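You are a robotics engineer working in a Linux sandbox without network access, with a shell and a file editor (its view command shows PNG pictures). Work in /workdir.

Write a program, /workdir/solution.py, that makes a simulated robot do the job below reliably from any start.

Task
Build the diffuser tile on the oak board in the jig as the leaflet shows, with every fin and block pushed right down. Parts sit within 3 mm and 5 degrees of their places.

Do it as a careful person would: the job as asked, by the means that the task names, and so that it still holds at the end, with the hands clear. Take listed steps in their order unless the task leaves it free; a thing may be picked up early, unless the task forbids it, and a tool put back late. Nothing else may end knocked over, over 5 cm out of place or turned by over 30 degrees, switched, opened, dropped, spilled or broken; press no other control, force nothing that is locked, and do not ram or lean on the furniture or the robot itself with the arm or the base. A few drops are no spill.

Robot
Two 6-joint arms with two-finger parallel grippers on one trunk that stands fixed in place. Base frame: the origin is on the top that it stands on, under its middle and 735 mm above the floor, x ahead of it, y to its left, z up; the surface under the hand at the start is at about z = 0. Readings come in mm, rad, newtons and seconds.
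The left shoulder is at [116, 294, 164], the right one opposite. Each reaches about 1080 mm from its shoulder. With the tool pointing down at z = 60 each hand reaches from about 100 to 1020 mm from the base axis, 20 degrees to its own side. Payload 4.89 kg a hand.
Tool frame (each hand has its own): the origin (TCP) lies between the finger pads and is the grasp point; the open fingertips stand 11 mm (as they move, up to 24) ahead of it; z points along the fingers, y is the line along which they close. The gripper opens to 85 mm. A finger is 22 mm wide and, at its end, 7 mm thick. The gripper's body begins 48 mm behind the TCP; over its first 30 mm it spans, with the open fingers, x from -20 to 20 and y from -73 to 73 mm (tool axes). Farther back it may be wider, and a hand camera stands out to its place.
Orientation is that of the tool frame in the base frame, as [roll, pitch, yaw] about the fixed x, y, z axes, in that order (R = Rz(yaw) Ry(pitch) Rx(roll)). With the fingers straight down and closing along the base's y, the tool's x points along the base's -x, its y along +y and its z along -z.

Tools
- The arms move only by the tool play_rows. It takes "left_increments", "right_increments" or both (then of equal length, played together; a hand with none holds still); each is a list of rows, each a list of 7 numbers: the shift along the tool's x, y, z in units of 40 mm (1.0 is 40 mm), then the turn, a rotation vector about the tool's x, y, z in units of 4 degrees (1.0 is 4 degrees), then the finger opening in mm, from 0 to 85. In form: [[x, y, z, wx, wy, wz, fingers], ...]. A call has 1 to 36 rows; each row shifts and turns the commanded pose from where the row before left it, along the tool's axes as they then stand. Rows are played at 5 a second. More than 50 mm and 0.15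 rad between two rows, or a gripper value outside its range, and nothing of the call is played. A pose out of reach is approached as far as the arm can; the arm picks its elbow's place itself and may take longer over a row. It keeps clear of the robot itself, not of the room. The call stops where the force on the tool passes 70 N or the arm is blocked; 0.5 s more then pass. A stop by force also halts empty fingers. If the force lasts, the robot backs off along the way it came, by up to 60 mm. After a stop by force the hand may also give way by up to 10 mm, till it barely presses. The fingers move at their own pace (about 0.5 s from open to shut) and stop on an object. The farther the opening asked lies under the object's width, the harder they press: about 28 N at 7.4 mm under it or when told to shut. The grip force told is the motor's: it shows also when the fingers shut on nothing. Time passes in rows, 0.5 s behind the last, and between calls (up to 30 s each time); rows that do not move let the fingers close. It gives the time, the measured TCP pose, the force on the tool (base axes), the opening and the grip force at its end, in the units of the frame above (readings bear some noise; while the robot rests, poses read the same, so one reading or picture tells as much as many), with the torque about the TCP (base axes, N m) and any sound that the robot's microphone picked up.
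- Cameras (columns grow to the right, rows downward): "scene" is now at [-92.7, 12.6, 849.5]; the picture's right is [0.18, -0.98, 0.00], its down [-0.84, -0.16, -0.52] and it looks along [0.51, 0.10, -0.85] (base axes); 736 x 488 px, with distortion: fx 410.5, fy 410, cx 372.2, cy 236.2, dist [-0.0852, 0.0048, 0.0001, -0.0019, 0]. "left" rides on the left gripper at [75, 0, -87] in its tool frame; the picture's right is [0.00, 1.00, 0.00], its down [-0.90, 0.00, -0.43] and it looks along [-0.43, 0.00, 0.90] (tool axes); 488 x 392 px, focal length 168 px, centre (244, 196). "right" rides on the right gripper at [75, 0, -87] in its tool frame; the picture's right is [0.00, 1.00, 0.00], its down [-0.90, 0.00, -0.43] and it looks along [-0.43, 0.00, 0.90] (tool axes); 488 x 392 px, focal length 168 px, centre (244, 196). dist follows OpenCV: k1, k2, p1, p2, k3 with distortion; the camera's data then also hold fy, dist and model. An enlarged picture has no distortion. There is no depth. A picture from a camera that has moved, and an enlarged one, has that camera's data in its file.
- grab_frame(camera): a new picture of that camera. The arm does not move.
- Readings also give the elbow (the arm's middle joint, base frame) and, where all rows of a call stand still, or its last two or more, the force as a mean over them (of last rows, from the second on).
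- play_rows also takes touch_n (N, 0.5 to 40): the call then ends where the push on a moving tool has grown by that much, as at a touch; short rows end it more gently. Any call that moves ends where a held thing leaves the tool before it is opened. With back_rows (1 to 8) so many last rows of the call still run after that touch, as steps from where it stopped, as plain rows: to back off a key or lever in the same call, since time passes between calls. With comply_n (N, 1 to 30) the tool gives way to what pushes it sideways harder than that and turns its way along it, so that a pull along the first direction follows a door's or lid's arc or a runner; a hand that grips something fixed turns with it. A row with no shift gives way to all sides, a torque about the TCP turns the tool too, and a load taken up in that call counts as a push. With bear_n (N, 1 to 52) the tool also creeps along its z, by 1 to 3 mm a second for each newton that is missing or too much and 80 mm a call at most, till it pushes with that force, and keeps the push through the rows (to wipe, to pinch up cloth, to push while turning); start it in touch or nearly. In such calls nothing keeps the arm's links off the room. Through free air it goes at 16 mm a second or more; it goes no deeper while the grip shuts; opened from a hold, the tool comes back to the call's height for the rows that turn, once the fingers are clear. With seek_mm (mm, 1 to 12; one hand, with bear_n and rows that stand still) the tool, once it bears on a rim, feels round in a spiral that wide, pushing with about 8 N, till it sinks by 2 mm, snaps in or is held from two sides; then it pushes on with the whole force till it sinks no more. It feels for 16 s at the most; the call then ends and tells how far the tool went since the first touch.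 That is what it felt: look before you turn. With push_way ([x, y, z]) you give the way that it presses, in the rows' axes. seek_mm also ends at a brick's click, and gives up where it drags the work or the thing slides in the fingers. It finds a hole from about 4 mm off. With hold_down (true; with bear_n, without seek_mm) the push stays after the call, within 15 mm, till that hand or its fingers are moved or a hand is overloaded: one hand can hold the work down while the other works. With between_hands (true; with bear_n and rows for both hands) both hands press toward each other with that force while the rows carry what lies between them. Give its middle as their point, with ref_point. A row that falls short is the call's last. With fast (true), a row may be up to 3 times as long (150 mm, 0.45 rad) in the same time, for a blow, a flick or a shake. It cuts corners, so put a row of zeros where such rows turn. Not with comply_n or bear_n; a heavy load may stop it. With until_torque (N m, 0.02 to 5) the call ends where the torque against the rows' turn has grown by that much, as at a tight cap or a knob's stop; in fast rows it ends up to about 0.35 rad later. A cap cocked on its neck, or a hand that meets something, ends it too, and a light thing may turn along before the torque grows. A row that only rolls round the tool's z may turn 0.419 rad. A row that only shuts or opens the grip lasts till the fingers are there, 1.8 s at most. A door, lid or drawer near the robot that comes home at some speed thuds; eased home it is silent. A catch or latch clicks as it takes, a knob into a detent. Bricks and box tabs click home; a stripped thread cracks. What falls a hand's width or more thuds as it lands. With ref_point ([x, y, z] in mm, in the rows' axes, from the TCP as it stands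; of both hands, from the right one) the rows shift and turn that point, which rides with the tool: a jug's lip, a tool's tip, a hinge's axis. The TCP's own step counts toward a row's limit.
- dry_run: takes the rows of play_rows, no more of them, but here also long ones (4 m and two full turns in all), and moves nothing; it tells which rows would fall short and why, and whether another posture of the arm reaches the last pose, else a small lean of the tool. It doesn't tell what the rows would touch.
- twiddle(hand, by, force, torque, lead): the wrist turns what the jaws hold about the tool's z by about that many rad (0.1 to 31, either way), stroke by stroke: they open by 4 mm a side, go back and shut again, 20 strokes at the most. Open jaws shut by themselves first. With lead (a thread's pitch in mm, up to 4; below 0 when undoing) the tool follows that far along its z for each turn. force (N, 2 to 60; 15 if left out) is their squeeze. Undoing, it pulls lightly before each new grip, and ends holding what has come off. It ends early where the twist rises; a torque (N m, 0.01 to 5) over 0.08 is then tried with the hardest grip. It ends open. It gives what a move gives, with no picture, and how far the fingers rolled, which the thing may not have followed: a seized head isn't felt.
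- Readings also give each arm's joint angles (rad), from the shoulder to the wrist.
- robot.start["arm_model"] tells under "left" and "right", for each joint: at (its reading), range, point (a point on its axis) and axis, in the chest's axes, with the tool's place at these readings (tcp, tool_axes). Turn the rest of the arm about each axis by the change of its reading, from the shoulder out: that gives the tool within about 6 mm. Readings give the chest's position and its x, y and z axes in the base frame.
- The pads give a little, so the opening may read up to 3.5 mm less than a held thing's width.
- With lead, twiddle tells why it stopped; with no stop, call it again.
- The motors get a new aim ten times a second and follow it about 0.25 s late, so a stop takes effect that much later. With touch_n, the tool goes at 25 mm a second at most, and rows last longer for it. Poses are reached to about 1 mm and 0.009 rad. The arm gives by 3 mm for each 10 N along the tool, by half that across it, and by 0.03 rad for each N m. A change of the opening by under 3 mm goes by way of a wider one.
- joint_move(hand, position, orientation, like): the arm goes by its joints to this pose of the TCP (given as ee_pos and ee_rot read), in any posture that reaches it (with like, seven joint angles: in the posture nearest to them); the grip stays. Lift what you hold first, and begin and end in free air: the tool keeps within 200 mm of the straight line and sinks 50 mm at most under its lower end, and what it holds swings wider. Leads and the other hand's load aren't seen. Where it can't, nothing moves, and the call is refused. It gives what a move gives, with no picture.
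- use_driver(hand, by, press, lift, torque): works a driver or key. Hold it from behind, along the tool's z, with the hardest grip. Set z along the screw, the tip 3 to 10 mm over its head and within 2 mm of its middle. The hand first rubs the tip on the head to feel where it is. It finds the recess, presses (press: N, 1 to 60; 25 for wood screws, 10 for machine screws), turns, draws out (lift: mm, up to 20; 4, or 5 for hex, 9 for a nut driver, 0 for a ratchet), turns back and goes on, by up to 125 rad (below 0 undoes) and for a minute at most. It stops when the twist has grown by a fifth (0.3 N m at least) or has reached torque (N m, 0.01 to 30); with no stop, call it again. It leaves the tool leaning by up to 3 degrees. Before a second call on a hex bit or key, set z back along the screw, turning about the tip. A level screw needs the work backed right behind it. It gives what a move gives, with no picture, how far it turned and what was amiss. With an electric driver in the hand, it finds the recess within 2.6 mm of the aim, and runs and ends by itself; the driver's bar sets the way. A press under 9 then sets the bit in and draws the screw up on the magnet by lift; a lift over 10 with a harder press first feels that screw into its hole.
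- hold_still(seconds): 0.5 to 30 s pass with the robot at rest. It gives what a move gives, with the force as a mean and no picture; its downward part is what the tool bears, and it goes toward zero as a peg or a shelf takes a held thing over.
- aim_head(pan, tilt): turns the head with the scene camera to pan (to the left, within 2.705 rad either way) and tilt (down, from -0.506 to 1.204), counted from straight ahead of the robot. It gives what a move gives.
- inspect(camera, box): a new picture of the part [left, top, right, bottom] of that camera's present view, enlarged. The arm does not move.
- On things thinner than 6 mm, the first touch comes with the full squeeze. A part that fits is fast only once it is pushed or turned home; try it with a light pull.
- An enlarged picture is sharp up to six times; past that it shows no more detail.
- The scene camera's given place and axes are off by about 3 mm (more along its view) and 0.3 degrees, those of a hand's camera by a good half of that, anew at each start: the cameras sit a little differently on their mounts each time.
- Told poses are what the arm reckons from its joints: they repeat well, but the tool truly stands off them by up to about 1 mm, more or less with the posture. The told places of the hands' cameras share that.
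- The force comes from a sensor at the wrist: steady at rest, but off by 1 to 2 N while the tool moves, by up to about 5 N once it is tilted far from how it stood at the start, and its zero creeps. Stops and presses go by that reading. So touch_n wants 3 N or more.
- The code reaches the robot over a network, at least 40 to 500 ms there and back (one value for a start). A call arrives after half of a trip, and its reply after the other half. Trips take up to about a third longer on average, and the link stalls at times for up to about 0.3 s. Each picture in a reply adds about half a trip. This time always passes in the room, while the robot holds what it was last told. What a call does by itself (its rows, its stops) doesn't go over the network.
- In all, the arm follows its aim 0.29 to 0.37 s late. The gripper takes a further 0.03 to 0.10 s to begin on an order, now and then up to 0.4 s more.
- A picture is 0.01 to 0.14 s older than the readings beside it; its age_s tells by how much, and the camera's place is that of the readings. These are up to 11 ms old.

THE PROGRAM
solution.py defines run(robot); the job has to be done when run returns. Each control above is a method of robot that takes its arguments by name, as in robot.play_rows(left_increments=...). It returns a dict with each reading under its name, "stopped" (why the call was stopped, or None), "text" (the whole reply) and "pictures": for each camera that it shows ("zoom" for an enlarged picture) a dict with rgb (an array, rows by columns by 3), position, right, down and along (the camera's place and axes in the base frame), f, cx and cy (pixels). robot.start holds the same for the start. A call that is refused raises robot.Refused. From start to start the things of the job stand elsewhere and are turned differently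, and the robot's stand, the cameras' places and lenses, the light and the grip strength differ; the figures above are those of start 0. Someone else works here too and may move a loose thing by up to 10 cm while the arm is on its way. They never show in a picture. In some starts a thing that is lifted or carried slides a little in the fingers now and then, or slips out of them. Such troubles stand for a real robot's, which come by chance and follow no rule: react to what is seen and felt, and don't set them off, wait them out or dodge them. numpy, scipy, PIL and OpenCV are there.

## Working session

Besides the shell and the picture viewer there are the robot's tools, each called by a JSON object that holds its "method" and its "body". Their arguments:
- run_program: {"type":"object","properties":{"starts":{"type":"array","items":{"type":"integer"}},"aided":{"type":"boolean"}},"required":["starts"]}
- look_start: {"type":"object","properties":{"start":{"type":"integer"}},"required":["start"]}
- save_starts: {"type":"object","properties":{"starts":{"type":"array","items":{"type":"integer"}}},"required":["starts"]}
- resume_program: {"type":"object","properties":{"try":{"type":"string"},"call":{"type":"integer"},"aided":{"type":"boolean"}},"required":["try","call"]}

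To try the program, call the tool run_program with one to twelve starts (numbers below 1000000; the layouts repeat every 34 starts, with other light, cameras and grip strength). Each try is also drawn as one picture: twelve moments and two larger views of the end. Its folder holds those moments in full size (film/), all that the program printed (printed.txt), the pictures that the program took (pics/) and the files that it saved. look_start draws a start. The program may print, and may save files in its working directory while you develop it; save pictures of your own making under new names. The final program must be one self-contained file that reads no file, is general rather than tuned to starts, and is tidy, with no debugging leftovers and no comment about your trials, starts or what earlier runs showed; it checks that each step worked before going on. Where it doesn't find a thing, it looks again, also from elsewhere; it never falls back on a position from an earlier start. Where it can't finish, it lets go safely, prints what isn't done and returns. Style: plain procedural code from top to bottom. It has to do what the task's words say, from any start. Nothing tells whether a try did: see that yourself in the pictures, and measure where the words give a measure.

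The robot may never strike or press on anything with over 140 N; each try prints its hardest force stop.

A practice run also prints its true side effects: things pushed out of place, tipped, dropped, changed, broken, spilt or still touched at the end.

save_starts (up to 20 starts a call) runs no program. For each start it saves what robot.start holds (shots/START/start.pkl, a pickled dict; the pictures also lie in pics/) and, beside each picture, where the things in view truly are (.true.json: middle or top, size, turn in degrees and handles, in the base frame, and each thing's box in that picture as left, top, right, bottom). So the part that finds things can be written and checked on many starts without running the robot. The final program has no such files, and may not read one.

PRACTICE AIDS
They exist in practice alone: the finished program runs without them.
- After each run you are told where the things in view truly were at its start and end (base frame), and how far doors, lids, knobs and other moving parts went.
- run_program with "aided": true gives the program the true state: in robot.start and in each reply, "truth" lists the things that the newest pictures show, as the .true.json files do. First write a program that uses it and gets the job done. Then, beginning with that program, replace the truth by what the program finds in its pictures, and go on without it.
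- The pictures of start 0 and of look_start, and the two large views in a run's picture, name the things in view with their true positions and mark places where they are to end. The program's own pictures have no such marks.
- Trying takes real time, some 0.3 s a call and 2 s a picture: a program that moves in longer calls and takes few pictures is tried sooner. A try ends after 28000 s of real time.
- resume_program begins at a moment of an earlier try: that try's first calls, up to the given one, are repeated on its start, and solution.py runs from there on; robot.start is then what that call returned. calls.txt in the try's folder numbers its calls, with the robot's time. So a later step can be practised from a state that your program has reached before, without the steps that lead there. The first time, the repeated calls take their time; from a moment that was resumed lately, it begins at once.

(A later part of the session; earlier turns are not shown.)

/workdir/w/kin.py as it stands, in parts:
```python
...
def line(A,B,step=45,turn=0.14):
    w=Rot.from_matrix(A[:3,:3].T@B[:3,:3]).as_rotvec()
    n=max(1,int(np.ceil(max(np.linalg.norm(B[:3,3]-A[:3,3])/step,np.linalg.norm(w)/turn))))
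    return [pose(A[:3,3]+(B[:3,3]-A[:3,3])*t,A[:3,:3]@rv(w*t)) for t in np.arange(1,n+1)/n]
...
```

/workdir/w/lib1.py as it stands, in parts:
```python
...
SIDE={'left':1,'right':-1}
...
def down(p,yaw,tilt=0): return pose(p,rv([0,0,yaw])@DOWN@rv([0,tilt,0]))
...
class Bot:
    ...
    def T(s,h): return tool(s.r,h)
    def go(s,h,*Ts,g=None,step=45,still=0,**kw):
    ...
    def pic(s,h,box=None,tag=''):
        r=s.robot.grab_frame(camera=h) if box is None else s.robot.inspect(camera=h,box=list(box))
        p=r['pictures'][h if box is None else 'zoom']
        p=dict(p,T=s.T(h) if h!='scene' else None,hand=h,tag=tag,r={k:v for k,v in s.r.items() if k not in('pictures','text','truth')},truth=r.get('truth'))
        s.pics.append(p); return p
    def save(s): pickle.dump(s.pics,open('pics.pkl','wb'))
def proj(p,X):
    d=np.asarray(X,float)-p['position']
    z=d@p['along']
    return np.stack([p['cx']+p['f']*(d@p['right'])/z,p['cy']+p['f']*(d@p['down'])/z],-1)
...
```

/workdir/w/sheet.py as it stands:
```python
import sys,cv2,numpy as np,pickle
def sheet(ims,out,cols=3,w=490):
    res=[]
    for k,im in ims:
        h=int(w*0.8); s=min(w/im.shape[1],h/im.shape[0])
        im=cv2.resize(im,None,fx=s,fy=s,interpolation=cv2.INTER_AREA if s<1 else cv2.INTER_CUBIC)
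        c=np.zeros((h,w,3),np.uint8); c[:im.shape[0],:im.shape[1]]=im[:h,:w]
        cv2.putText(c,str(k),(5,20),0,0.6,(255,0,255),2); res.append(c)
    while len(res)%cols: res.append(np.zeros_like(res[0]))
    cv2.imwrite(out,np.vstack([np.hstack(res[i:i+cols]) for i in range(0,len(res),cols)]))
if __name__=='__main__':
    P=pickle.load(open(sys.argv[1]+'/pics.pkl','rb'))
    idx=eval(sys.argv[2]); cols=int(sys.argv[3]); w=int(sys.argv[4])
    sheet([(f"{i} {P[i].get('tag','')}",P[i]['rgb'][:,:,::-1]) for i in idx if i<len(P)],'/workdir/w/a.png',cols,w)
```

```bash
cd /workdir; d=$(ls -d runs/* | tail -1); echo $d; grep -v "^right\|^chest\|joint\|elbow\|^head" $d/printed.txt | head -42| cut -c1-150;  python3 w/sheet.py $d "[9,11,12,14,15,16,17,27,30,31,35,40]" 4 370
```

```text
runs/010_start0
 above [ -0.09   0.34 -10.1 ] [0.09 0.4  0.13] F [0.0, -0.4, -0.1] w 5.9  []
birch [-0.29 -0.46 -0.1 ] [-0.09 -0.17  0.02] F [-0.2, 0.0, 0.6] w 5.9 stop []
 above [  2.75  -0.06 -10.7 ] [0.09 0.   0.07] F [-0.2, -0.7, -0.1] w 5.9  []
birch [ 0.85 -0.16 -0.3 ] [-0.43  0.11 -0.05] F [0.5, -0.5, -1.0] w 5.9 stop []
 above [ -0.25   2.14 -11.6 ] [ 0.09 -0.11 -0.05] F [-0.3, 0.3, 0.1] w 5.9  []
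birch [-0.25  2.64 -5.  ] [ 0.09 -0.11 -0.05] F [0.0, -0.6, 1.3] w 5.9 stop []
 above [ -0.45  -0.26 -10.7 ] [-0.26  0.51  0.3 ] F [-0.3, -0.2, 0.0] w 5.9  []
birch [-0.05 -0.36 -2.5 ] [-0.02 -0.4   0.13] F [-0.1, -0.4, 0.2] w 5.9 stop []
 above [  0.69  -0.16 -10.9 ] [0.09 0.11 0.02] F [0.0, -0.3, -0.1] w 5.9  []
birch [-0.31 -0.46  0.3 ] [-0.32 -0.17  0.13] F [0.0, 0.0, 0.9] w 5.9 stop []
 above [  0.33  -0.36 -11.8 ] [-0.09 -0.17 -0.04] F [0.0, 0.0, 0.1] w 0.0  []
birch [-0.07  0.54  6.9 ] [-0.09 -0.17 -0.04] F [-0.4, -0.1, 0.5] w 0.0  []
 above [  2.03  -0.72 -27.7 ] [-0.32 -0.11 -0.26] F [0.2, -0.6, 0.0] w 5.9  []
walnut [  1.53  -0.12 -19.6 ] [-0.32 -0.11 -0.26] F [0.1, -0.5, 1.4] w 5.9 stop []
 above [ -0.16   3.48 -27.9 ] [0.09 0.29 0.14] F [-2.3, 0.1, -0.5] w 5.9  []
walnut [-0.77  2.28 -0.1 ] [ 0.09 -0.4  -0.09] F [-2.1, -0.5, 1.1] w 5.9 stop []
 above [ -0.37   0.38 -26.8 ] [-0.21  0.17 -0.09] F [-0.4, -0.4, 0.0] w 5.9  []
walnut [-0.87  0.18 -0.  ] [ 0.26 -0.23 -0.09] F [-3.3, 1.4, 11.0] w 5.9  []
 press walnut [0.13 1.18 0.3 ] [-0.44 -0.    0.03] F [0.0, -0.2, 2.0] w 0.0 stop []
 above [  0.27  -0.02 -26.5 ] [-0.21 -0.    0.14] F [0.3, -0.9, 0.6] w 5.9  []
walnut [-0.13  0.68  0.7 ] [ 0.15 -0.   -0.26] F [0.2, -0.6, 1.5] w 5.9 stop []
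 press walnut [-0.23  0.98  0.2 ] [0.09 0.   0.2 ] F [-0.2, -0.8, 2.3] w 0.0 stop []
 above [  0.11   0.08 -26.5 ] [ 0.09 -0.   -0.14] F [0.0, -0.3, 0.4] w 5.9  []
walnut [ 0.11  0.28 -0.2 ] [ 0.09 -0.   -0.09] F [-0.1, -0.5, 1.4] w 5.9 stop []
 press walnut [0.11 0.08 0.3 ] [-0.38 -0.12  0.43] F [0.1, 0.1, 2.2] w 0.0 stop []
 above [ -0.15   0.08 -26.5 ] [ 0.09  0.4  -0.09] F [0.7, -0.5, 0.0] w 5.9  []
walnut [-0.05  0.48 -0.5 ] [ 0.09 -0.   -0.09] F [-0.3, -0.4, 1.1] w 5.9 stop []
 press walnut [0.25 1.18 0.2 ] [0.15 0.   0.43] F [-0.3, -0.9, 1.8] w 0.0 stop []
 above [  2.86   0.24 -16.5 ] [-0.03  0.   -0.39] F [0.1, 0.1, 2.4] w 40.0  []
block [  1.86  -0.26 -13.  ] [-0.03  0.   -0.39] F [-0.3, -0.9, -0.4] w 40.0 stop []
 above [ -0.14   2.04 -17.5 ] [-0.09 -0.11  0.13] F [-1.8, -0.4, 4.3] w 40.0  []
block [ -0.24   1.14 -15.2 ] [-0.21  0.11  0.02] F [0.0, -0.4, 0.1] w 40.3 stop []
 above [  1.86   2.04 -15.4 ] [-0.21  0.11  0.02] F [0.0, -0.3, -0.3] w 40.3  []
block [  0.76   1.44 -13.9 ] [-0.26 -0.    0.02] F [-0.1, -0.8, 1.1] w 40.3 stop []
 above [ -0.24  -0.36 -15.6 ] [-0.21 -0.    0.02] F [-0.7, -0.6, -0.4] w 40.3  []
block [-0.74  0.24 -6.9 ] [0.21 0.11 0.13] F [-0.3, -0.8, -0.1] w 40.0 stop []
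64.1]
 press block [ -0.04   0.44 -13.7 ] [-0.21 -0.11  0.02] F [0.0, -0.2, 2.3] w 0.0 stop []
 above [  2.86  -0.3  -35.6 ] [-0.09  0.29 -0.11] F [-0.2, -0.4, -0.6] w 40.0  []
block [  1.96  -0.6  -29.7 ] [-0.21  0.29 -0.11] F [0.0, 0.2, -0.1] w 40.0 stop []
 above [ -0.44   2.3  -36.7 ] [ 0.38  0.23 -0.05] F [-0.8, -0.1, 0.0] w 40.0  []
block [-0.44  1.6   2.2 ] [-0.03 -0.11 -0.1 ] F [-2.2, -3.4, 10.0] w 40.0  []
```

View /workdir/w/a.png

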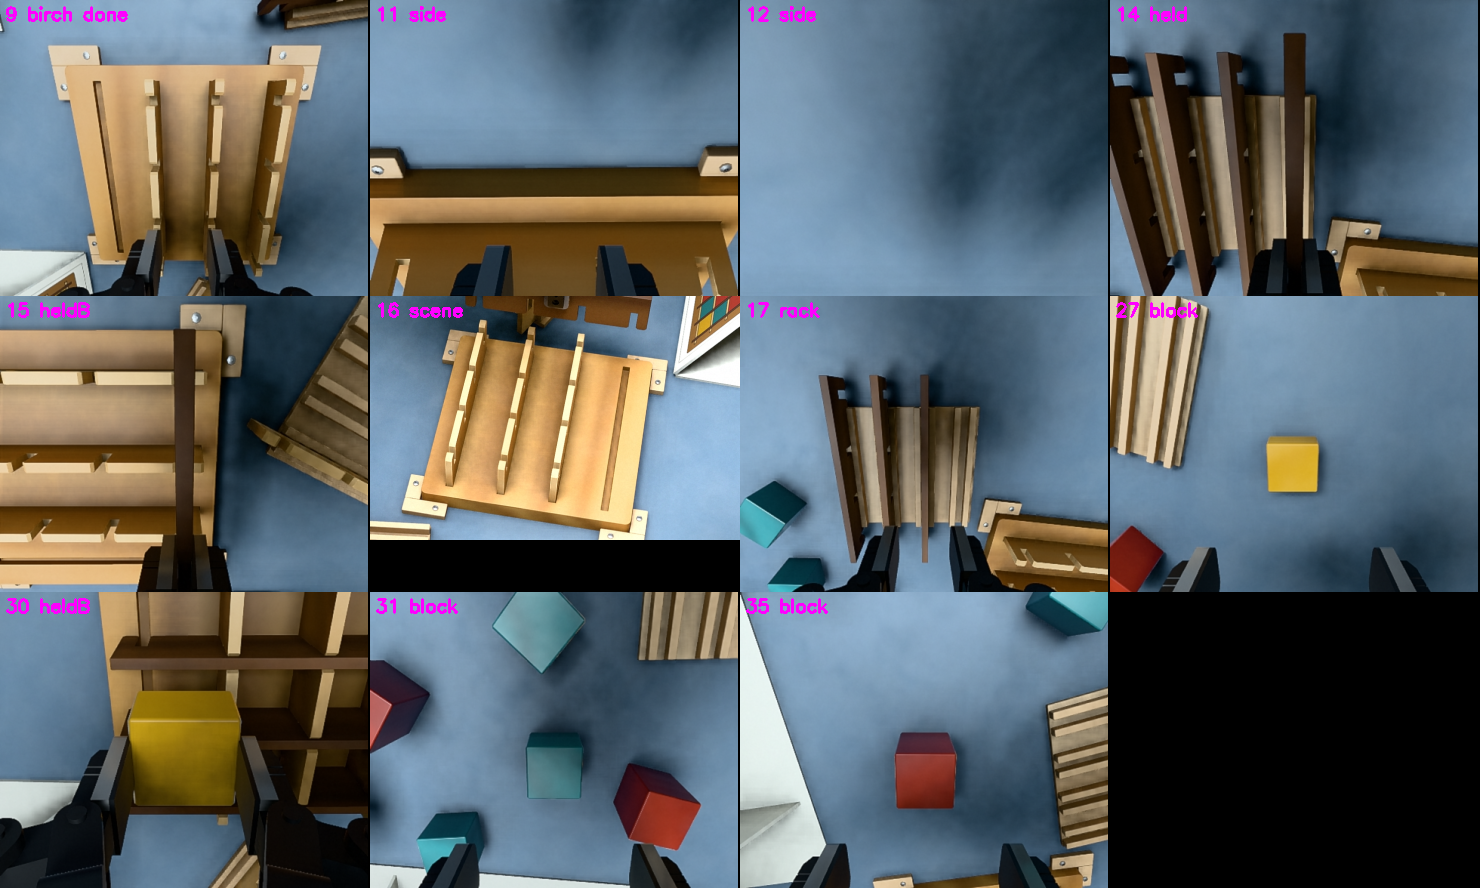

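```bash
cd /workdir; d=runs/010_start0; python3 - <<'E'
import pickle
P=pickle.load(open('/workdir/runs/010_start0/pics.pkl','rb'))
for i in (3,4,6,7,8): print(i,P[i]['tag'],P[i]['r']['time'],P[i]['r']['left_ee_pos'],P[i]['r']['left_ee_rot'],P[i]['r']['left_width'],P[i]['r']['stopped'],[ (t['centre'],t['yaw']) for t in P[i]['truth'] if t['name']=='birch fin'])
E
sed -n 60,80p $d/calls.txt | tr '\n' ';'; python3 w/sheet.py $d "[6,7,28,29,33,34,37,39]" 4 370
```

```text
3 rack 85.9 [738.9, 111.3, 149.7] [3.135, -0.002, 2.691] 28.1 None [([530.0, 145.0, 35.0], -180.0), ([530.0, 98.0, 35.0], -180.0), ([739.0, 111.0, 29.0], 154.0), ([723.0, 79.0, 29.0], 154.0)]
4 held 92.9 [739.2, 111.2, 131.5] [-3.14, -0.007, 2.69] 5.9 None [([530.0, 145.0, 35.0], -180.0), ([530.0, 98.0, 35.0], -180.0), ([739.0, 111.0, 105.0], 154.0), ([723.0, 79.0, 29.0], 154.0)]
6 rack 105.7 [724.1, 78.5, 149.4] [-3.14, -0.002, 2.686] 28.1 None [([530.0, 145.0, 35.0], -180.0), ([530.0, 98.0, 35.0], -180.0), ([530.0, 51.0, 35.0], 180.0), ([723.0, 79.0, 29.0], 154.0)]
7 held 112.3 [722.9, 79.4, 132.6] [3.142, -0.002, 2.686] 0.0 None [([530.0, 145.0, 35.0], -180.0), ([530.0, 98.0, 35.0], -180.0), ([530.0, 51.0, 35.0], 180.0), ([723.0, 79.0, 29.0], 154.0)]
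8 heldB 113.7 [721.3, 78.4, 131.9] [3.142, 0.0, 2.686] 0.0 stopped in row 1 (left hand): the held thing left the tool; the commanded pose is now the measured one [([530.0, 145.0, 35.0], -180.0), ([530.0, 98.0, 35.0], -180.0), ([530.0, 51.0, 35.0], 180.0), ([723.0, 79.0, 29.0], 154.0)]
60 91.0 s play_rows;61 92.9 s play_rows;62 93.2 s inspect;63 95.3 s play_rows;64 95.6 s inspect;65 97.1 s play_rows;66 98.3 s play_rows;67 100.4 s play_rows;68 102.0 s play_rows;69 103.3 s play_rows;70 105.7 s play_rows;71 106.0 s inspect;72 107.5 s play_rows;73 108.8 s play_rows;74 110.6 s play_rows;75 112.3 s play_rows;76 112.6 s inspect;77 113.7 s play_rows;78 114.0 s inspect;79 116.1 s play_rows;80 117.3 s play_rows;
```

View /workdir/w/a.png

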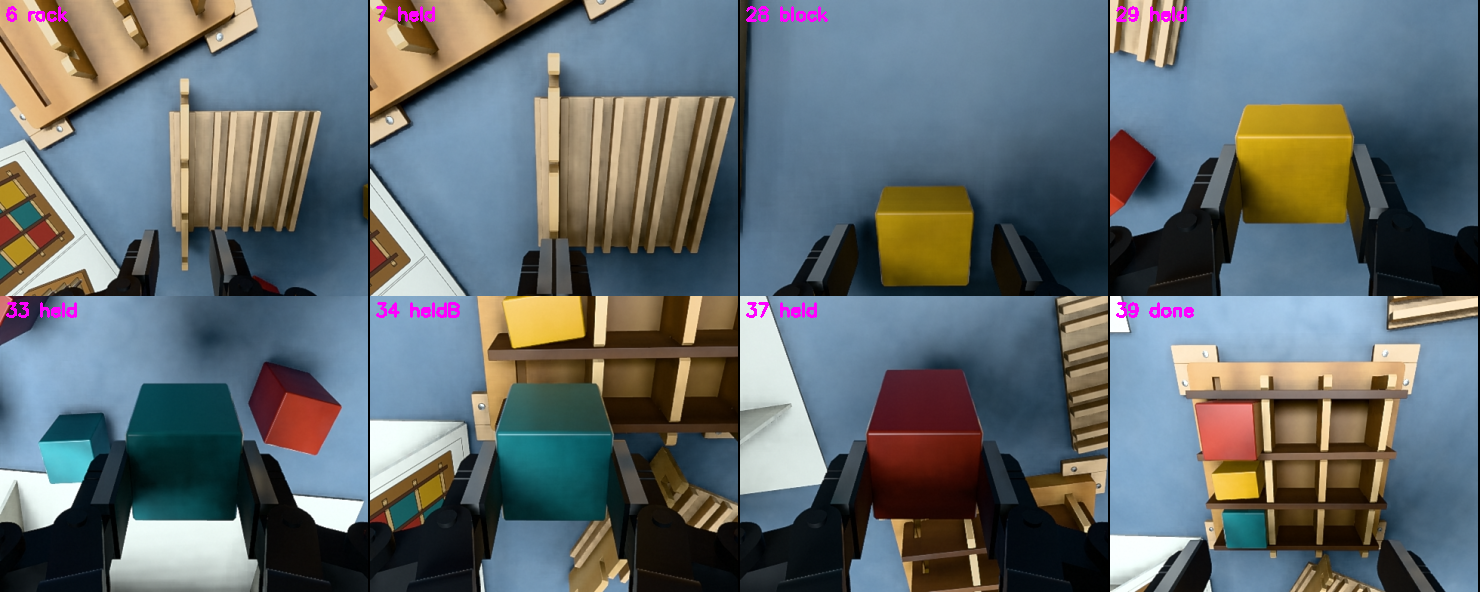

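```bash
cd /workdir; cp w/lib1.py solution.py; cat >> solution.py <<'E'
def run(robot):
    b=Bot(robot)
    for h in SIDE:
        b.go(h,down([*b.T(h)[:2,3],480],0))
    for h in SIDE:
        p=b.T(h)[:3,3]; psi=-SIDE[h]*b.r[h+'_joint angles'][0]
        for a in (0,-90,0,90,165):
            b.go(h,down(p,psi+np.radians(a)),still=1)
            if a or not b.pics or b.pics[-1]['hand']!=h: b.pic(h,None,f'{h} {a}')
    s=robot.start['pictures']['scene']
    if 'head pan, tilt' not in robot.start:
        for X,w in (([0,0,150],60),([0,0,650],70),(b.T('left')[:3,3]+[0,0,80],45)):
            u=proj(s,X); b.pic('scene',[int(u[0]-w),int(u[1]-w*.66),int(u[0]+w),int(u[1]+w*.66)],'scene')
    b.save()
E
```

```text
(no output)
```

{"method": "run_program", "body": {"starts": [34,37,38,43,44,55,59,61], "aided": true}}

```text
start 34: the program ran to its end; ended at 40 s after 20 calls; force stops 0; side effects: none; picture: runs/011_start34/film.png
truly, at the start (base frame, mm): birch fin middle [771.0, 176.0, 29.0], turned 154.0 degrees; walnut fin middle [388.0, 212.0, 26.0], turned -83.0 degrees; birch fin middle [755.0, 144.0, 29.0], turned 154.0 degrees; walnut fin middle [352.0, 208.0, 26.0], turned -83.0 degrees; birch fin middle [739.0, 111.0, 29.0], turned 154.0 degrees; walnut fin middle [317.0, 204.0, 26.0], turned -83.0 degrees; birch fin middle [723.0, 79.0, 29.0], turned 154.0 degrees; walnut fin middle [281.0, 199.0, 26.0], turned -83.0 degrees; medium teal block middle [221.0, 59.0, 23.0], turned -174.0 degrees; short yellow block middle [839.0, 258.0, 13.0], turned 172.0 degrees; tall red block middle [93.0, 92.0, 32.0], turned 149.0 degrees; short yellow block middle [940.0, 16.0, 13.0], turned 172.0 degrees; tall red block middle [301.0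, 37.0, 32.0], turned 171.0 degrees; medium teal block middle [140.0, -23.0, 23.0], turned -171.0 degrees; tall red block middle [908.0, 93.0, 32.0], turned -148.0 degrees; medium teal block middle [202.0, 150.0, 23.0], turned 144.0 degrees
truly, at the end (base frame, mm): birch fin middle [771.0, 176.0, 29.0], turned 154.0 degrees; walnut fin middle [388.0, 212.0, 26.0], turned -83.0 degrees; birch fin middle [755.0, 144.0, 29.0], turned 154.0 degrees; walnut fin middle [352.0, 208.0, 26.0], turned -83.0 degrees; birch fin middle [739.0, 111.0, 29.0], turned 154.0 degrees; walnut fin middle [317.0, 204.0, 26.0], turned -83.0 degrees; birch fin middle [723.0, 79.0, 29.0], turned 154.0 degrees; walnut fin middle [281.0, 199.0, 26.0], turned -83.0 degrees; medium teal block middle [221.0, 59.0, 23.0], turned -174.0 degrees; short yellow block middle [839.0, 258.0, 13.0], turned 172.0 degrees; tall red block middle [93.0, 92.0, 32.0], turned 149.0 degrees; short yellow block middle [940.0, 16.0, 13.0], turned 172.0 degrees; tall red block middle [301.0, 37.0, 32.0], turned 171.0 degrees; medium teal block middle [140.0, -23.0, 23.0], turned -171.0 degrees; tall red block middle [908.0, 93.0, 32.0], turned -148.0 degrees; medium teal block middle [202.0, 150.0, 23.0], turned 144.0 degrees

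start 37: the program ran to its end; ended at 38 s after 23 calls; force stops 0; side effects: none; picture: runs/011_start37/film.png
truly, at the start (base frame, mm): birch fin middle [273.0, 284.0, 29.0], turned -110.0 degrees; walnut fin middle [258.0, -127.0, 26.0], turned 19.0 degrees; birch fin middle [307.0, 272.0, 29.0], turned -110.0 degrees; walnut fin middle [270.0, -161.0, 26.0], turned 19.0 degrees; birch fin middle [341.0, 260.0, 29.0], turned -110.0 degrees; walnut fin middle [281.0, -195.0, 26.0], turned 19.0 degrees; birch fin middle [375.0, 248.0, 29.0], turned -110.0 degrees; walnut fin middle [293.0, -229.0, 26.0], turned 19.0 degrees; medium teal block middle [306.0, -310.0, 23.0], turned -68.0 degrees; tall red block middle [265.0, -418.0, 32.0], turned -32.0 degrees; short yellow block middle [292.0, 447.0, 13.0], turned -75.0 degrees; tall red block middle [431.0, -237.0, 32.0], turned -85.0 degrees; medium teal block middle [384.0, -359.0, 23.0], turned -102.0 degrees; tall red block middle [214.0, 468.0, 32.0], turned -163.0 degrees; medium teal block middle [148.0, -259.0, 23.0], turned -62.0 degrees; leaflet middle [581.0, 292.0, 133.0], turned -81.0 degrees
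truly, at the end (base frame, mm): birch fin middle [273.0, 284.0, 29.0], turned -110.0 degrees; walnut fin middle [258.0, -127.0, 26.0], turned 19.0 degrees; birch fin middle [307.0, 272.0, 29.0], turned -110.0 degrees; walnut fin middle [270.0, -161.0, 26.0], turned 19.0 degrees; birch fin middle [341.0, 260.0, 29.0], turned -110.0 degrees; walnut fin middle [281.0, -195.0, 26.0], turned 19.0 degrees; birch fin middle [375.0, 248.0, 29.0], turned -110.0 degrees; walnut fin middle [293.0, -229.0, 26.0], turned 19.0 degrees; medium teal block middle [306.0, -310.0, 23.0], turned -68.0 degrees; short yellow block middle [150.0, 283.0, 13.0], turned -91.0 degrees; tall red block middle [265.0, -418.0, 32.0], turned -32.0 degrees; short yellow block middle [292.0, 447.0, 13.0], turned -75.0 degrees; tall red block middle [431.0, -237.0, 32.0], turned -85.0 degrees; medium teal block middle [384.0, -359.0, 23.0], turned -102.0 degrees; tall red block middle [214.0, 468.0, 32.0], turned -163.0 degrees; medium teal block middle [148.0, -259.0, 23.0], turned -62.0 degrees

start 38: the program ran to its end; ended at 35 s after 20 calls; force stops 0; side effects: none; picture: runs/011_start38/film.png
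truly, at the start (base frame, mm): birch fin middle [196.0, 245.0, 29.0], turned -82.0 degrees; walnut fin middle [314.0, -122.0, 26.0], turned -10.0 degrees; birch fin middle [231.0, 249.0, 29.0], turned -82.0 degrees; walnut fin middle [307.0, -158.0, 26.0], turned -10.0 degrees; birch fin middle [267.0, 254.0, 29.0], turned -82.0 degrees; walnut fin middle [301.0, -193.0, 26.0], turned -10.0 degrees; birch fin middle [303.0, 259.0, 29.0], turned -82.0 degrees; walnut fin middle [295.0, -229.0, 26.0], turned -10.0 degrees; medium teal block middle [304.0, -324.0, 23.0], turned -83.0 degrees; short yellow block middle [293.0, 421.0, 13.0], turned -74.0 degrees; tall red block middle [289.0, -394.0, 32.0], turned -62.0 degrees; short yellow block middle [378.0, 407.0, 13.0], turned -105.0 degrees; tall red block middle [377.0, -315.0, 32.0], turned -71.0 degrees; medium teal block middle [366.0, -394.0, 23.0], turned -79.0 degrees; tall red block middle [303.0, 499.0, 32.0], turned 20.0 degrees; medium teal block middle [158.0, -295.0, 23.0], turned -103.0 degrees
truly, at the end (base frame, mm): birch fin middle [196.0, 245.0, 29.0], turned -82.0 degrees; walnut fin middle [314.0, -122.0, 26.0], turned -10.0 degrees; birch fin middle [231.0, 249.0, 29.0], turned -82.0 degrees; walnut fin middle [307.0, -158.0, 26.0], turned -10.0 degrees; birch fin middle [267.0, 254.0, 29.0], turned -82.0 degrees; walnut fin middle [301.0, -193.0, 26.0], turned -10.0 degrees; birch fin middle [303.0, 259.0, 29.0], turned -82.0 degrees; walnut fin middle [295.0, -229.0, 26.0], turned -10.0 degrees; medium teal block middle [304.0, -324.0, 23.0], turned -83.0 degrees; short yellow block middle [293.0, 421.0, 13.0], turned -74.0 degrees; tall red block middle [289.0, -394.0, 32.0],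 turned -62.0 degrees; short yellow block middle [378.0, 407.0, 13.0], turned -105.0 degrees; tall red block middle [377.0, -315.0, 32.0], turned -71.0 degrees; medium teal block middle [366.0, -394.0, 23.0], turned -79.0 degrees; tall red block middle [303.0, 499.0, 32.0], turned 20.0 degrees; medium teal block middle [158.0, -295.0, 23.0], turned -103.0 degrees

start 43: the program ran to its end; ended at 36 s after 20 calls; force stops 0; side effects: none; picture: runs/011_start43/film.png
truly, at the start (base frame, mm): birch fin middle [258.0, 224.0, 29.0], turned -82.0 degrees; walnut fin middle [310.0, -121.0, 26.0], turned -10.0 degrees; birch fin middle [294.0, 229.0, 29.0], turned -82.0 degrees; walnut fin middle [304.0, -157.0, 26.0], turned -10.0 degrees; birch fin middle [330.0, 233.0, 29.0], turned -82.0 degrees; walnut fin middle [298.0, -192.0, 26.0], turned -10.0 degrees; birch fin middle [365.0, 238.0, 29.0], turned -82.0 degrees; walnut fin middle [291.0, -227.0, 26.0], turned -10.0 degrees; medium teal block middle [303.0, -298.0, 23.0], turned -138.0 degrees; short yellow block middle [108.0, 269.0, 13.0], turned -110.0 degrees; tall red block middle [300.0, -419.0, 32.0], turned -103.0 degrees; short yellow block middle [348.0, 430.0, 13.0], turned -127.0 degrees; tall red block middle [376.0, -291.0, 32.0], turned 81.0 degrees; medium teal block middle [425.0, -371.0, 23.0], turned -81.0 degrees; tall red block middle [177.0, 268.0, 32.0], turned -89.0 degrees; medium teal block middle [109.0, -223.0, 23.0], turned -98.0 degrees
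truly, at the end (base frame, mm): birch fin middle [258.0, 224.0, 29.0], turned -82.0 degrees; walnut fin middle [310.0, -121.0, 26.0], turned -10.0 degrees; birch fin middle [294.0, 229.0, 29.0], turned -82.0 degrees; walnut fin middle [304.0, -157.0, 26.0], turned -10.0 degrees; birch fin middle [330.0, 233.0, 29.0], turned -82.0 degrees; walnut fin middle [298.0, -192.0, 26.0], turned -10.0 degrees; birch fin middle [365.0, 238.0, 29.0], turned -82.0 degrees; walnut fin middle [291.0, -227.0, 26.0], turned -10.0 degrees; medium teal block middle [303.0, -298.0, 23.0], turned -138.0 degrees; short yellow block middle [108.0, 269.0, 13.0], turned -110.0 degrees; tall red block middle [300.0, -419.0, 32.0], turned -103.0 degrees; short yellow block middle [348.0, 430.0, 13.0], turned -127.0 degrees; tall red block middle [376.0, -291.0, 32.0], turned 81.0 degrees; medium teal block middle [425.0, -371.0, 23.0], turned -81.0 degrees; tall red block middle [177.0, 268.0, 32.0], turned -89.0 degrees; medium teal block middle [109.0, -223.0, 23.0], turned -98.0 degrees

start 44: the program crashed; ended at 33 s after 22 calls; force stops 0; side effects: none; picture: runs/011_start44/film.png
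truly, at the start (base frame, mm): birch fin middle [225.0, -292.0, 29.0], turned -18.0 degrees; walnut fin middle [635.0, -213.0, 26.0], turned 90.0 degrees; birch fin middle [236.0, -258.0, 29.0], turned -18.0 degrees; walnut fin middle [671.0, -213.0, 26.0], turned 90.0 degrees; birch fin middle [247.0, -224.0, 29.0], turned -18.0 degrees; walnut fin middle [707.0, -213.0, 26.0], turned 90.0 degrees; birch fin middle [259.0, -190.0, 29.0], turned -18.0 degrees; walnut fin middle [743.0, -213.0, 26.0], turned 90.0 degrees; medium teal block middle [845.0, -195.0, 23.0], turned -106.0 degrees; tall red block middle [926.0, -226.0, 32.0], turned 31.0 degrees; short yellow block middle [44.0, -103.0, 13.0], turned -1.0 degrees; tall red block middle [792.0, -86.0, 32.0], turned 53.0 degrees; medium teal block middle [926.0, -136.0, 23.0], turned -22.0 degrees; tall red block middle [87.0, -192.0, 32.0], turned -34.0 degrees; medium teal block middle [725.0, -351.0, 23.0], turned 16.0 degrees; short yellow block middle [849.0, -372.0, 13.0], turned 96.0 degrees
truly, at the end (base frame, mm): birch fin middle [225.0, -292.0, 29.0], turned -18.0 degrees; walnut fin middle [635.0, -213.0, 26.0], turned 90.0 degrees; birch fin middle [236.0, -258.0, 29.0], turned -18.0 degrees; walnut fin middle [671.0, -213.0, 26.0], turned 90.0 degrees; birch fin middle [247.0, -224.0, 29.0], turned -18.0 degrees; walnut fin middle [707.0, -213.0, 26.0], turned 90.0 degrees; birch fin middle [259.0, -190.0, 29.0], turned -18.0 degrees; walnut fin middle [743.0, -213.0, 26.0], turned 90.0 degrees; medium teal block middle [845.0, -195.0, 23.0], turned -106.0 degrees; short yellow block middle [67.0, -284.0, 13.0], turned 20.0 degrees; tall red block middle [926.0, -226.0, 32.0], turned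 31.0 degrees; short yellow block middle [44.0, -103.0, 13.0], turned -1.0 degrees; tall red block middle [792.0, -86.0, 32.0], turned 53.0 degrees; medium teal block middle [926.0, -136.0, 23.0], turned -22.0 degrees; tall red block middle [87.0, -192.0, 32.0], turned -34.0 degrees; medium teal block middle [725.0, -351.0, 23.0], turned 16.0 degrees
Traceback (most recent call last):
  File "solution.py", line 119, in run
    u=proj(s,X); b.pic('scene',[int(u[0]-w),int(u[1]-w*.66),int(u[0]+w),int(u[1]+w*.66)],'scene')
                 ~~~~~^^^^^^^^^^^^^^^^^^^^^^^^^^^^^^^^^^^^^^^^^^^^^^^^^^^^^^^^^^^^^^^^^^^^^^^^^^^
  File "solution.py", line 43, in pic
    r=s.robot.grab_frame(camera=h) if box is None else s.robot.inspect(camera=h,box=list(box))
                                                       ~~~~~~~~~~~~~~~^^^^^^^^^^^^^^^^^^^^^^^^
Refused: -78 is not a number from 0 to 488

start 55: the program ran to its end; ended at 34 s after 20 calls; force stops 0; side effects: none; picture: runs/011_start55/film.png
truly, at the start (base frame, mm): birch fin middle [185.0, 351.0, 29.0], turned -95.0 degrees; walnut fin middle [233.0, -29.0, 26.0], turned -8.0 degrees; birch fin middle [220.0, 347.0, 29.0], turned -95.0 degrees; walnut fin middle [228.0, -64.0, 26.0], turned -8.0 degrees; birch fin middle [256.0, 344.0, 29.0], turned -95.0 degrees; walnut fin middle [223.0, -100.0, 26.0], turned -8.0 degrees; birch fin middle [292.0, 341.0, 29.0], turned -95.0 degrees; walnut fin middle [218.0, -136.0, 26.0], turned -8.0 degrees; medium teal block middle [297.0, -228.0, 23.0], turned -71.0 degrees; short yellow block middle [322.0, 469.0, 13.0], turned -60.0 degrees; tall red block middle [308.0, -322.0, 32.0], turned -101.0 degrees; short yellow block middle [413.0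, 508.0, 13.0], turned -90.0 degrees; tall red block middle [373.0, -157.0, 32.0], turned -92.0 degrees; medium teal block middle [397.0, -286.0, 23.0], turned -59.0 degrees; tall red block middle [376.0, 397.0, 32.0], turned -86.0 degrees; medium teal block middle [184.0, -209.0, 23.0], turned -91.0 degrees
truly, at the end (base frame, mm): birch fin middle [185.0, 351.0, 29.0], turned -95.0 degrees; walnut fin middle [233.0, -29.0, 26.0], turned -8.0 degrees; birch fin middle [220.0, 347.0, 29.0], turned -95.0 degrees; walnut fin middle [228.0, -64.0, 26.0], turned -8.0 degrees; birch fin middle [256.0, 344.0, 29.0], turned -95.0 degrees; walnut fin middle [223.0, -100.0, 26.0], turned -8.0 degrees; birch fin middle [292.0, 341.0, 29.0], turned -95.0 degrees; walnut fin middle [218.0, -136.0, 26.0], turned -8.0 degrees; medium teal block middle [297.0, -228.0, 23.0], turned -71.0 degrees; short yellow block middle [322.0, 469.0, 13.0], turned -60.0 degrees; tall red block middle [308.0, -322.0, 32.0], turned -101.0 degrees; short yellow block middle [413.0, 508.0, 13.0], turned -90.0 degrees; tall red block middle [373.0, -157.0, 32.0], turned -92.0 degrees; medium teal block middle [397.0, -286.0, 23.0], turned -59.0 degrees; tall red block middle [376.0, 397.0, 32.0], turned -86.0 degrees; medium teal block middle [184.0, -209.0, 23.0], turned -91.0 degrees

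start 59: the program ran to its end; ended at 41 s after 20 calls; force stops 0; side effects: none; picture: runs/011_start59/film.png
truly, at the start (base frame, mm): birch fin middle [231.0, -241.0, 29.0], turned -16.0 degrees; walnut fin middle [616.0, -293.0, 26.0], turned 101.0 degrees; birch fin middle [241.0, -206.0, 29.0], turned -16.0 degrees; walnut fin middle [652.0, -286.0, 26.0], turned 101.0 degrees; birch fin middle [251.0, -172.0, 29.0], turned -16.0 degrees; walnut fin middle [687.0, -278.0, 26.0], turned 101.0 degrees; birch fin middle [261.0, -137.0, 29.0], turned -16.0 degrees; walnut fin middle [722.0, -271.0, 26.0], turned 101.0 degrees; medium teal block middle [699.0, -114.0, 23.0], turned -21.0 degrees; short yellow block middle [88.0, -294.0, 13.0], turned -6.0 degrees; tall red block middle [867.0, -214.0, 32.0], turned 18.0 degrees; short yellow block middle [69.0, -117.0, 13.0], turned -13.0 degrees; tall red block middle [776.0, -122.0, 32.0], turned 18.0 degrees; medium teal block middle [862.0, -134.0, 23.0], turned 46.0 degrees; tall red block middle [92.0, -202.0, 32.0], turned -24.0 degrees; medium teal block middle [800.0, -270.0, 23.0], turned -9.0 degrees
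truly, at the end (base frame, mm): birch fin middle [231.0, -241.0, 29.0], turned -16.0 degrees; walnut fin middle [616.0, -293.0, 26.0], turned 101.0 degrees; birch fin middle [241.0, -206.0, 29.0], turned -16.0 degrees; walnut fin middle [652.0, -286.0, 26.0], turned 101.0 degrees; birch fin middle [251.0, -172.0, 29.0], turned -16.0 degrees; walnut fin middle [687.0, -278.0, 26.0], turned 101.0 degrees; birch fin middle [261.0, -137.0, 29.0], turned -16.0 degrees; walnut fin middle [722.0, -271.0, 26.0], turned 101.0 degrees; medium teal block middle [699.0, -114.0, 23.0], turned -21.0 degrees; short yellow block middle [88.0, -294.0, 13.0], turned -6.0 degrees; tall red block middle [867.0, -214.0, 32.0], turned 18.0 degrees; short yellow block middle [69.0, -117.0, 13.0], turned -13.0 degrees; tall red block middle [776.0, -122.0, 32.0], turned 18.0 degrees; medium teal block middle [862.0, -134.0, 23.0], turned 46.0 degrees; tall red block middle [92.0, -202.0, 32.0], turned -24.0 degrees; medium teal block middle [800.0, -270.0, 23.0], turned -9.0 degrees

start 61: the program ran to its end; ended at 36 s after 20 calls; force stops 0; side effects: none; picture: runs/011_start61/film.png
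truly, at the start (base frame, mm): birch fin middle [774.0, 197.0, 29.0], turned -167.0 degrees; walnut fin middle [371.0, 165.0, 26.0], turned -96.0 degrees; birch fin middle [782.0, 162.0, 29.0], turned -167.0 degrees; walnut fin middle [335.0, 169.0, 26.0], turned -96.0 degrees; birch fin middle [790.0, 127.0, 29.0], turned -167.0 degrees; walnut fin middle [300.0, 173.0, 26.0], turned -96.0 degrees; birch fin middle [798.0, 92.0, 29.0], turned -167.0 degrees; walnut fin middle [264.0, 176.0, 26.0], turned -96.0 degrees; medium teal block middle [191.0, 76.0, 23.0], turned -152.0 degrees; short yellow block middle [933.0, 154.0, 13.0], turned -173.0 degrees; tall red block middle [98.0, 196.0, 32.0], turned 175.0 degrees; short yellow block middle [934.0, -70.0, 13.0], turned 175.0 degrees; tall red block middle [273.0, -3.0, 32.0], turned -146.0 degrees; medium teal block middle [115.0, 124.0, 23.0], turned -141.0 degrees; tall red block middle [1045.0, -37.0, 32.0], turned -56.0 degrees; medium teal block middle [191.0, 160.0, 23.0], turned 171.0 degrees
truly, at the end (base frame, mm): birch fin middle [774.0, 197.0, 29.0], turned -167.0 degrees; walnut fin middle [371.0, 165.0, 26.0], turned -96.0 degrees; birch fin middle [782.0, 162.0, 29.0], turned -167.0 degrees; walnut fin middle [335.0, 169.0, 26.0], turned -96.0 degrees; birch fin middle [790.0, 127.0, 29.0], turned -167.0 degrees; walnut fin middle [300.0, 173.0, 26.0], turned -96.0 degrees; birch fin middle [798.0, 92.0, 29.0], turned -167.0 degrees; walnut fin middle [264.0, 176.0, 26.0], turned -96.0 degrees; medium teal block middle [191.0, 76.0, 23.0], turned -152.0 degrees; short yellow block middle [933.0, 154.0, 13.0], turned -173.0 degrees; tall red block middle [98.0, 196.0, 32.0], turned 175.0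 degrees; short yellow block middle [934.0, -70.0, 13.0], turned 175.0 degrees; tall red block middle [273.0, -3.0, 32.0], turned -146.0 degrees; medium teal block middle [115.0, 124.0, 23.0], turned -141.0 degrees; tall red block middle [1045.0, -37.0, 32.0], turned -56.0 degrees; medium teal block middle [191.0, 160.0, 23.0], turned 171.0 degrees
```

```bash
cd /workdir/w; python3 - <<'E'
from sheet import *
P=pickle.load(open('../runs/011_start34/pics.pkl','rb'))
ims=[(p['tag'],p['rgb'][:,:,::-1]) for p in P]
for s in (37,44,38):
    P=pickle.load(open(f'../runs/011_start{s}/pics.pkl','rb'))
    ims+=[(p['tag'],p['rgb'][:,:,::-1]) for p in P[8:]][:3 if s!=38 else 2]
sheet(ims,'a.png',4,400)
E
```

```text
Traceback (most recent call last):
  File "<stdin>", line 5, in <module>
FileNotFoundError: [Errno 2] No such file or directory: '../runs/011_start44/pics.pkl'
```

View /workdir/w/a.png

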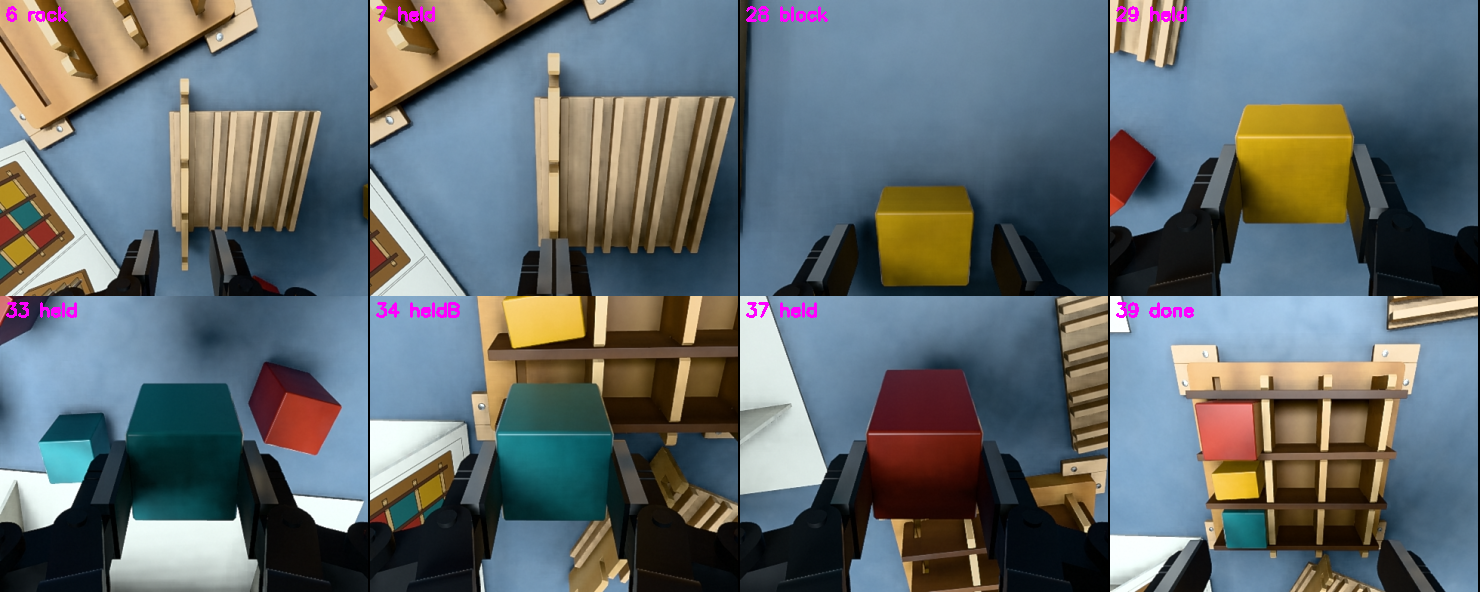

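```bash
cd /workdir/w; ls ../runs/011_start44/pics | tail -5; python3 - <<'E'
from sheet import *
import glob
P=pickle.load(open('../runs/011_start34/pics.pkl','rb'))
ims=[(p['tag'],p['rgb'][:,:,::-1]) for p in P]
P=pickle.load(open(f'../runs/011_start37/pics.pkl','rb'))
ims+=[(p['tag'],p['rgb'][:,:,::-1]) for p in P[8:]]
ims+=[('44',cv2.imread(f)) for f in sorted(glob.glob('../runs/011_start44/pics/*zoom.png'))[:1]]
sheet(ims,'a.png',4,400)
E
```

```text
023_right.png
025_right.json
025_right.png
026_zoom.json
026_zoom.png
```

View /workdir/w/a.png

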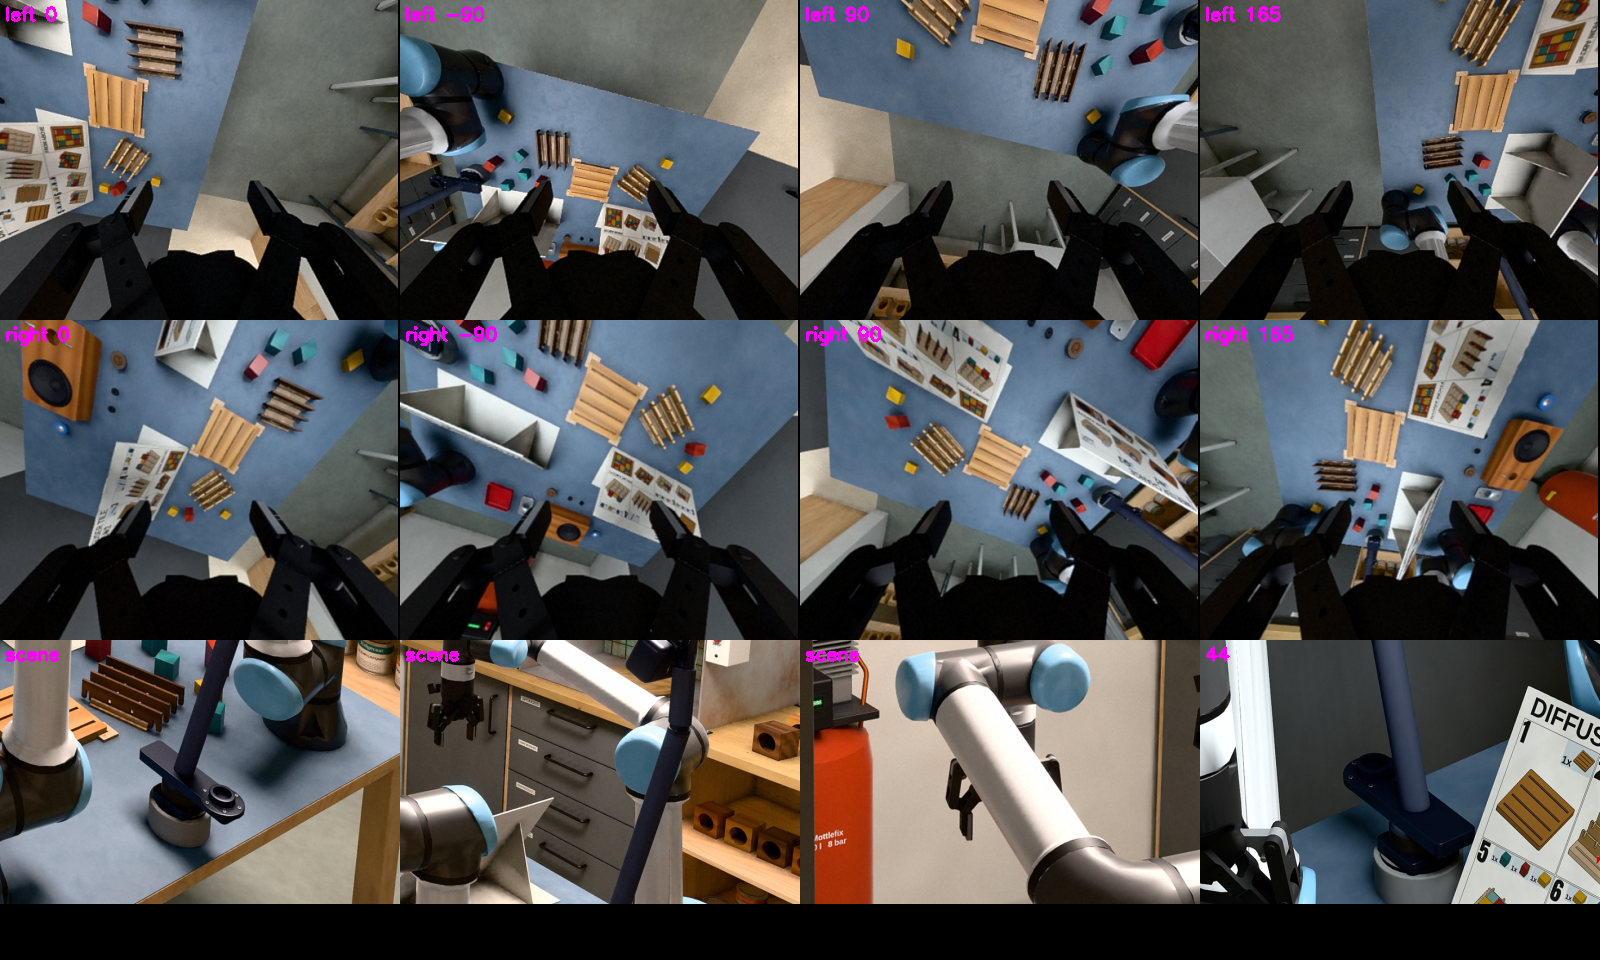

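```bash
cd /workdir/w; cat > geo.py <<'E'
from kin import *
from sheet import sheet
import json,glob
def load(f):
    p={k:np.array(v) if isinstance(v,list) else v for k,v in json.load(open(f.replace('.png','.json'))).items()}
    p['rgb']=cv2.imread(f)[:,:,::-1]; return p
def seg(im,p,A,B,c=(0,255,0)):
    u=proj(p,np.array([A,B],float)); cv2.line(im,tuple((u[0]*8).astype(int)),tuple((u[1]*8).astype(int)),c,1,cv2.LINE_AA,3)
def box(im,p,lo,hi):
    import itertools
    C=np.array(list(itertools.product(*zip(lo,hi))),float)
    for i in range(8):
        for b in (1,2,4):
            if not i&b: seg(im,p,C[i],C[i|b])
P=pickle.load(open('../runs/011_start37/pics.pkl','rb'))
Q=pickle.load(open('../runs/011_start43/pics.pkl','rb'))
if __name__=='__main__':
    V=[P[8],P[9],load('../runs/011_start44/pics/026_zoom.png')]
    ims=[]
    for p in V:
        im=np.clip((p['rgb'][:,:,::-1]/255.)**0.6*255,0,255).astype(np.uint8).copy()
        box(im,p,(-85,-27,88),(80,27,108)); seg(im,p,(-5,0,108),(-135,0,720),(0,0,255))
        for z in (0,50):
            for a in np.arange(0,6.28,.2): seg(im,p,(50*np.cos(a),50*np.sin(a),z),(50*np.cos(a+.2),50*np.sin(a+.2),z))
        ims.append(('',im))
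    sheet(ims,'a.png',3,520)
    ims=[]
    for p in (Q[0],Q[3],Q[4],Q[7]):
        im=cv2.resize(p['rgb'][:260,:,::-1],None,fx=1.6,fy=1.6,interpolation=cv2.INTER_CUBIC); ims.append(im)
    cv2.imwrite('b.png',np.vstack([np.hstack(ims[:2]),np.hstack(ims[2:])]))
E
python3 geo.py
```

```text
(no output)
```

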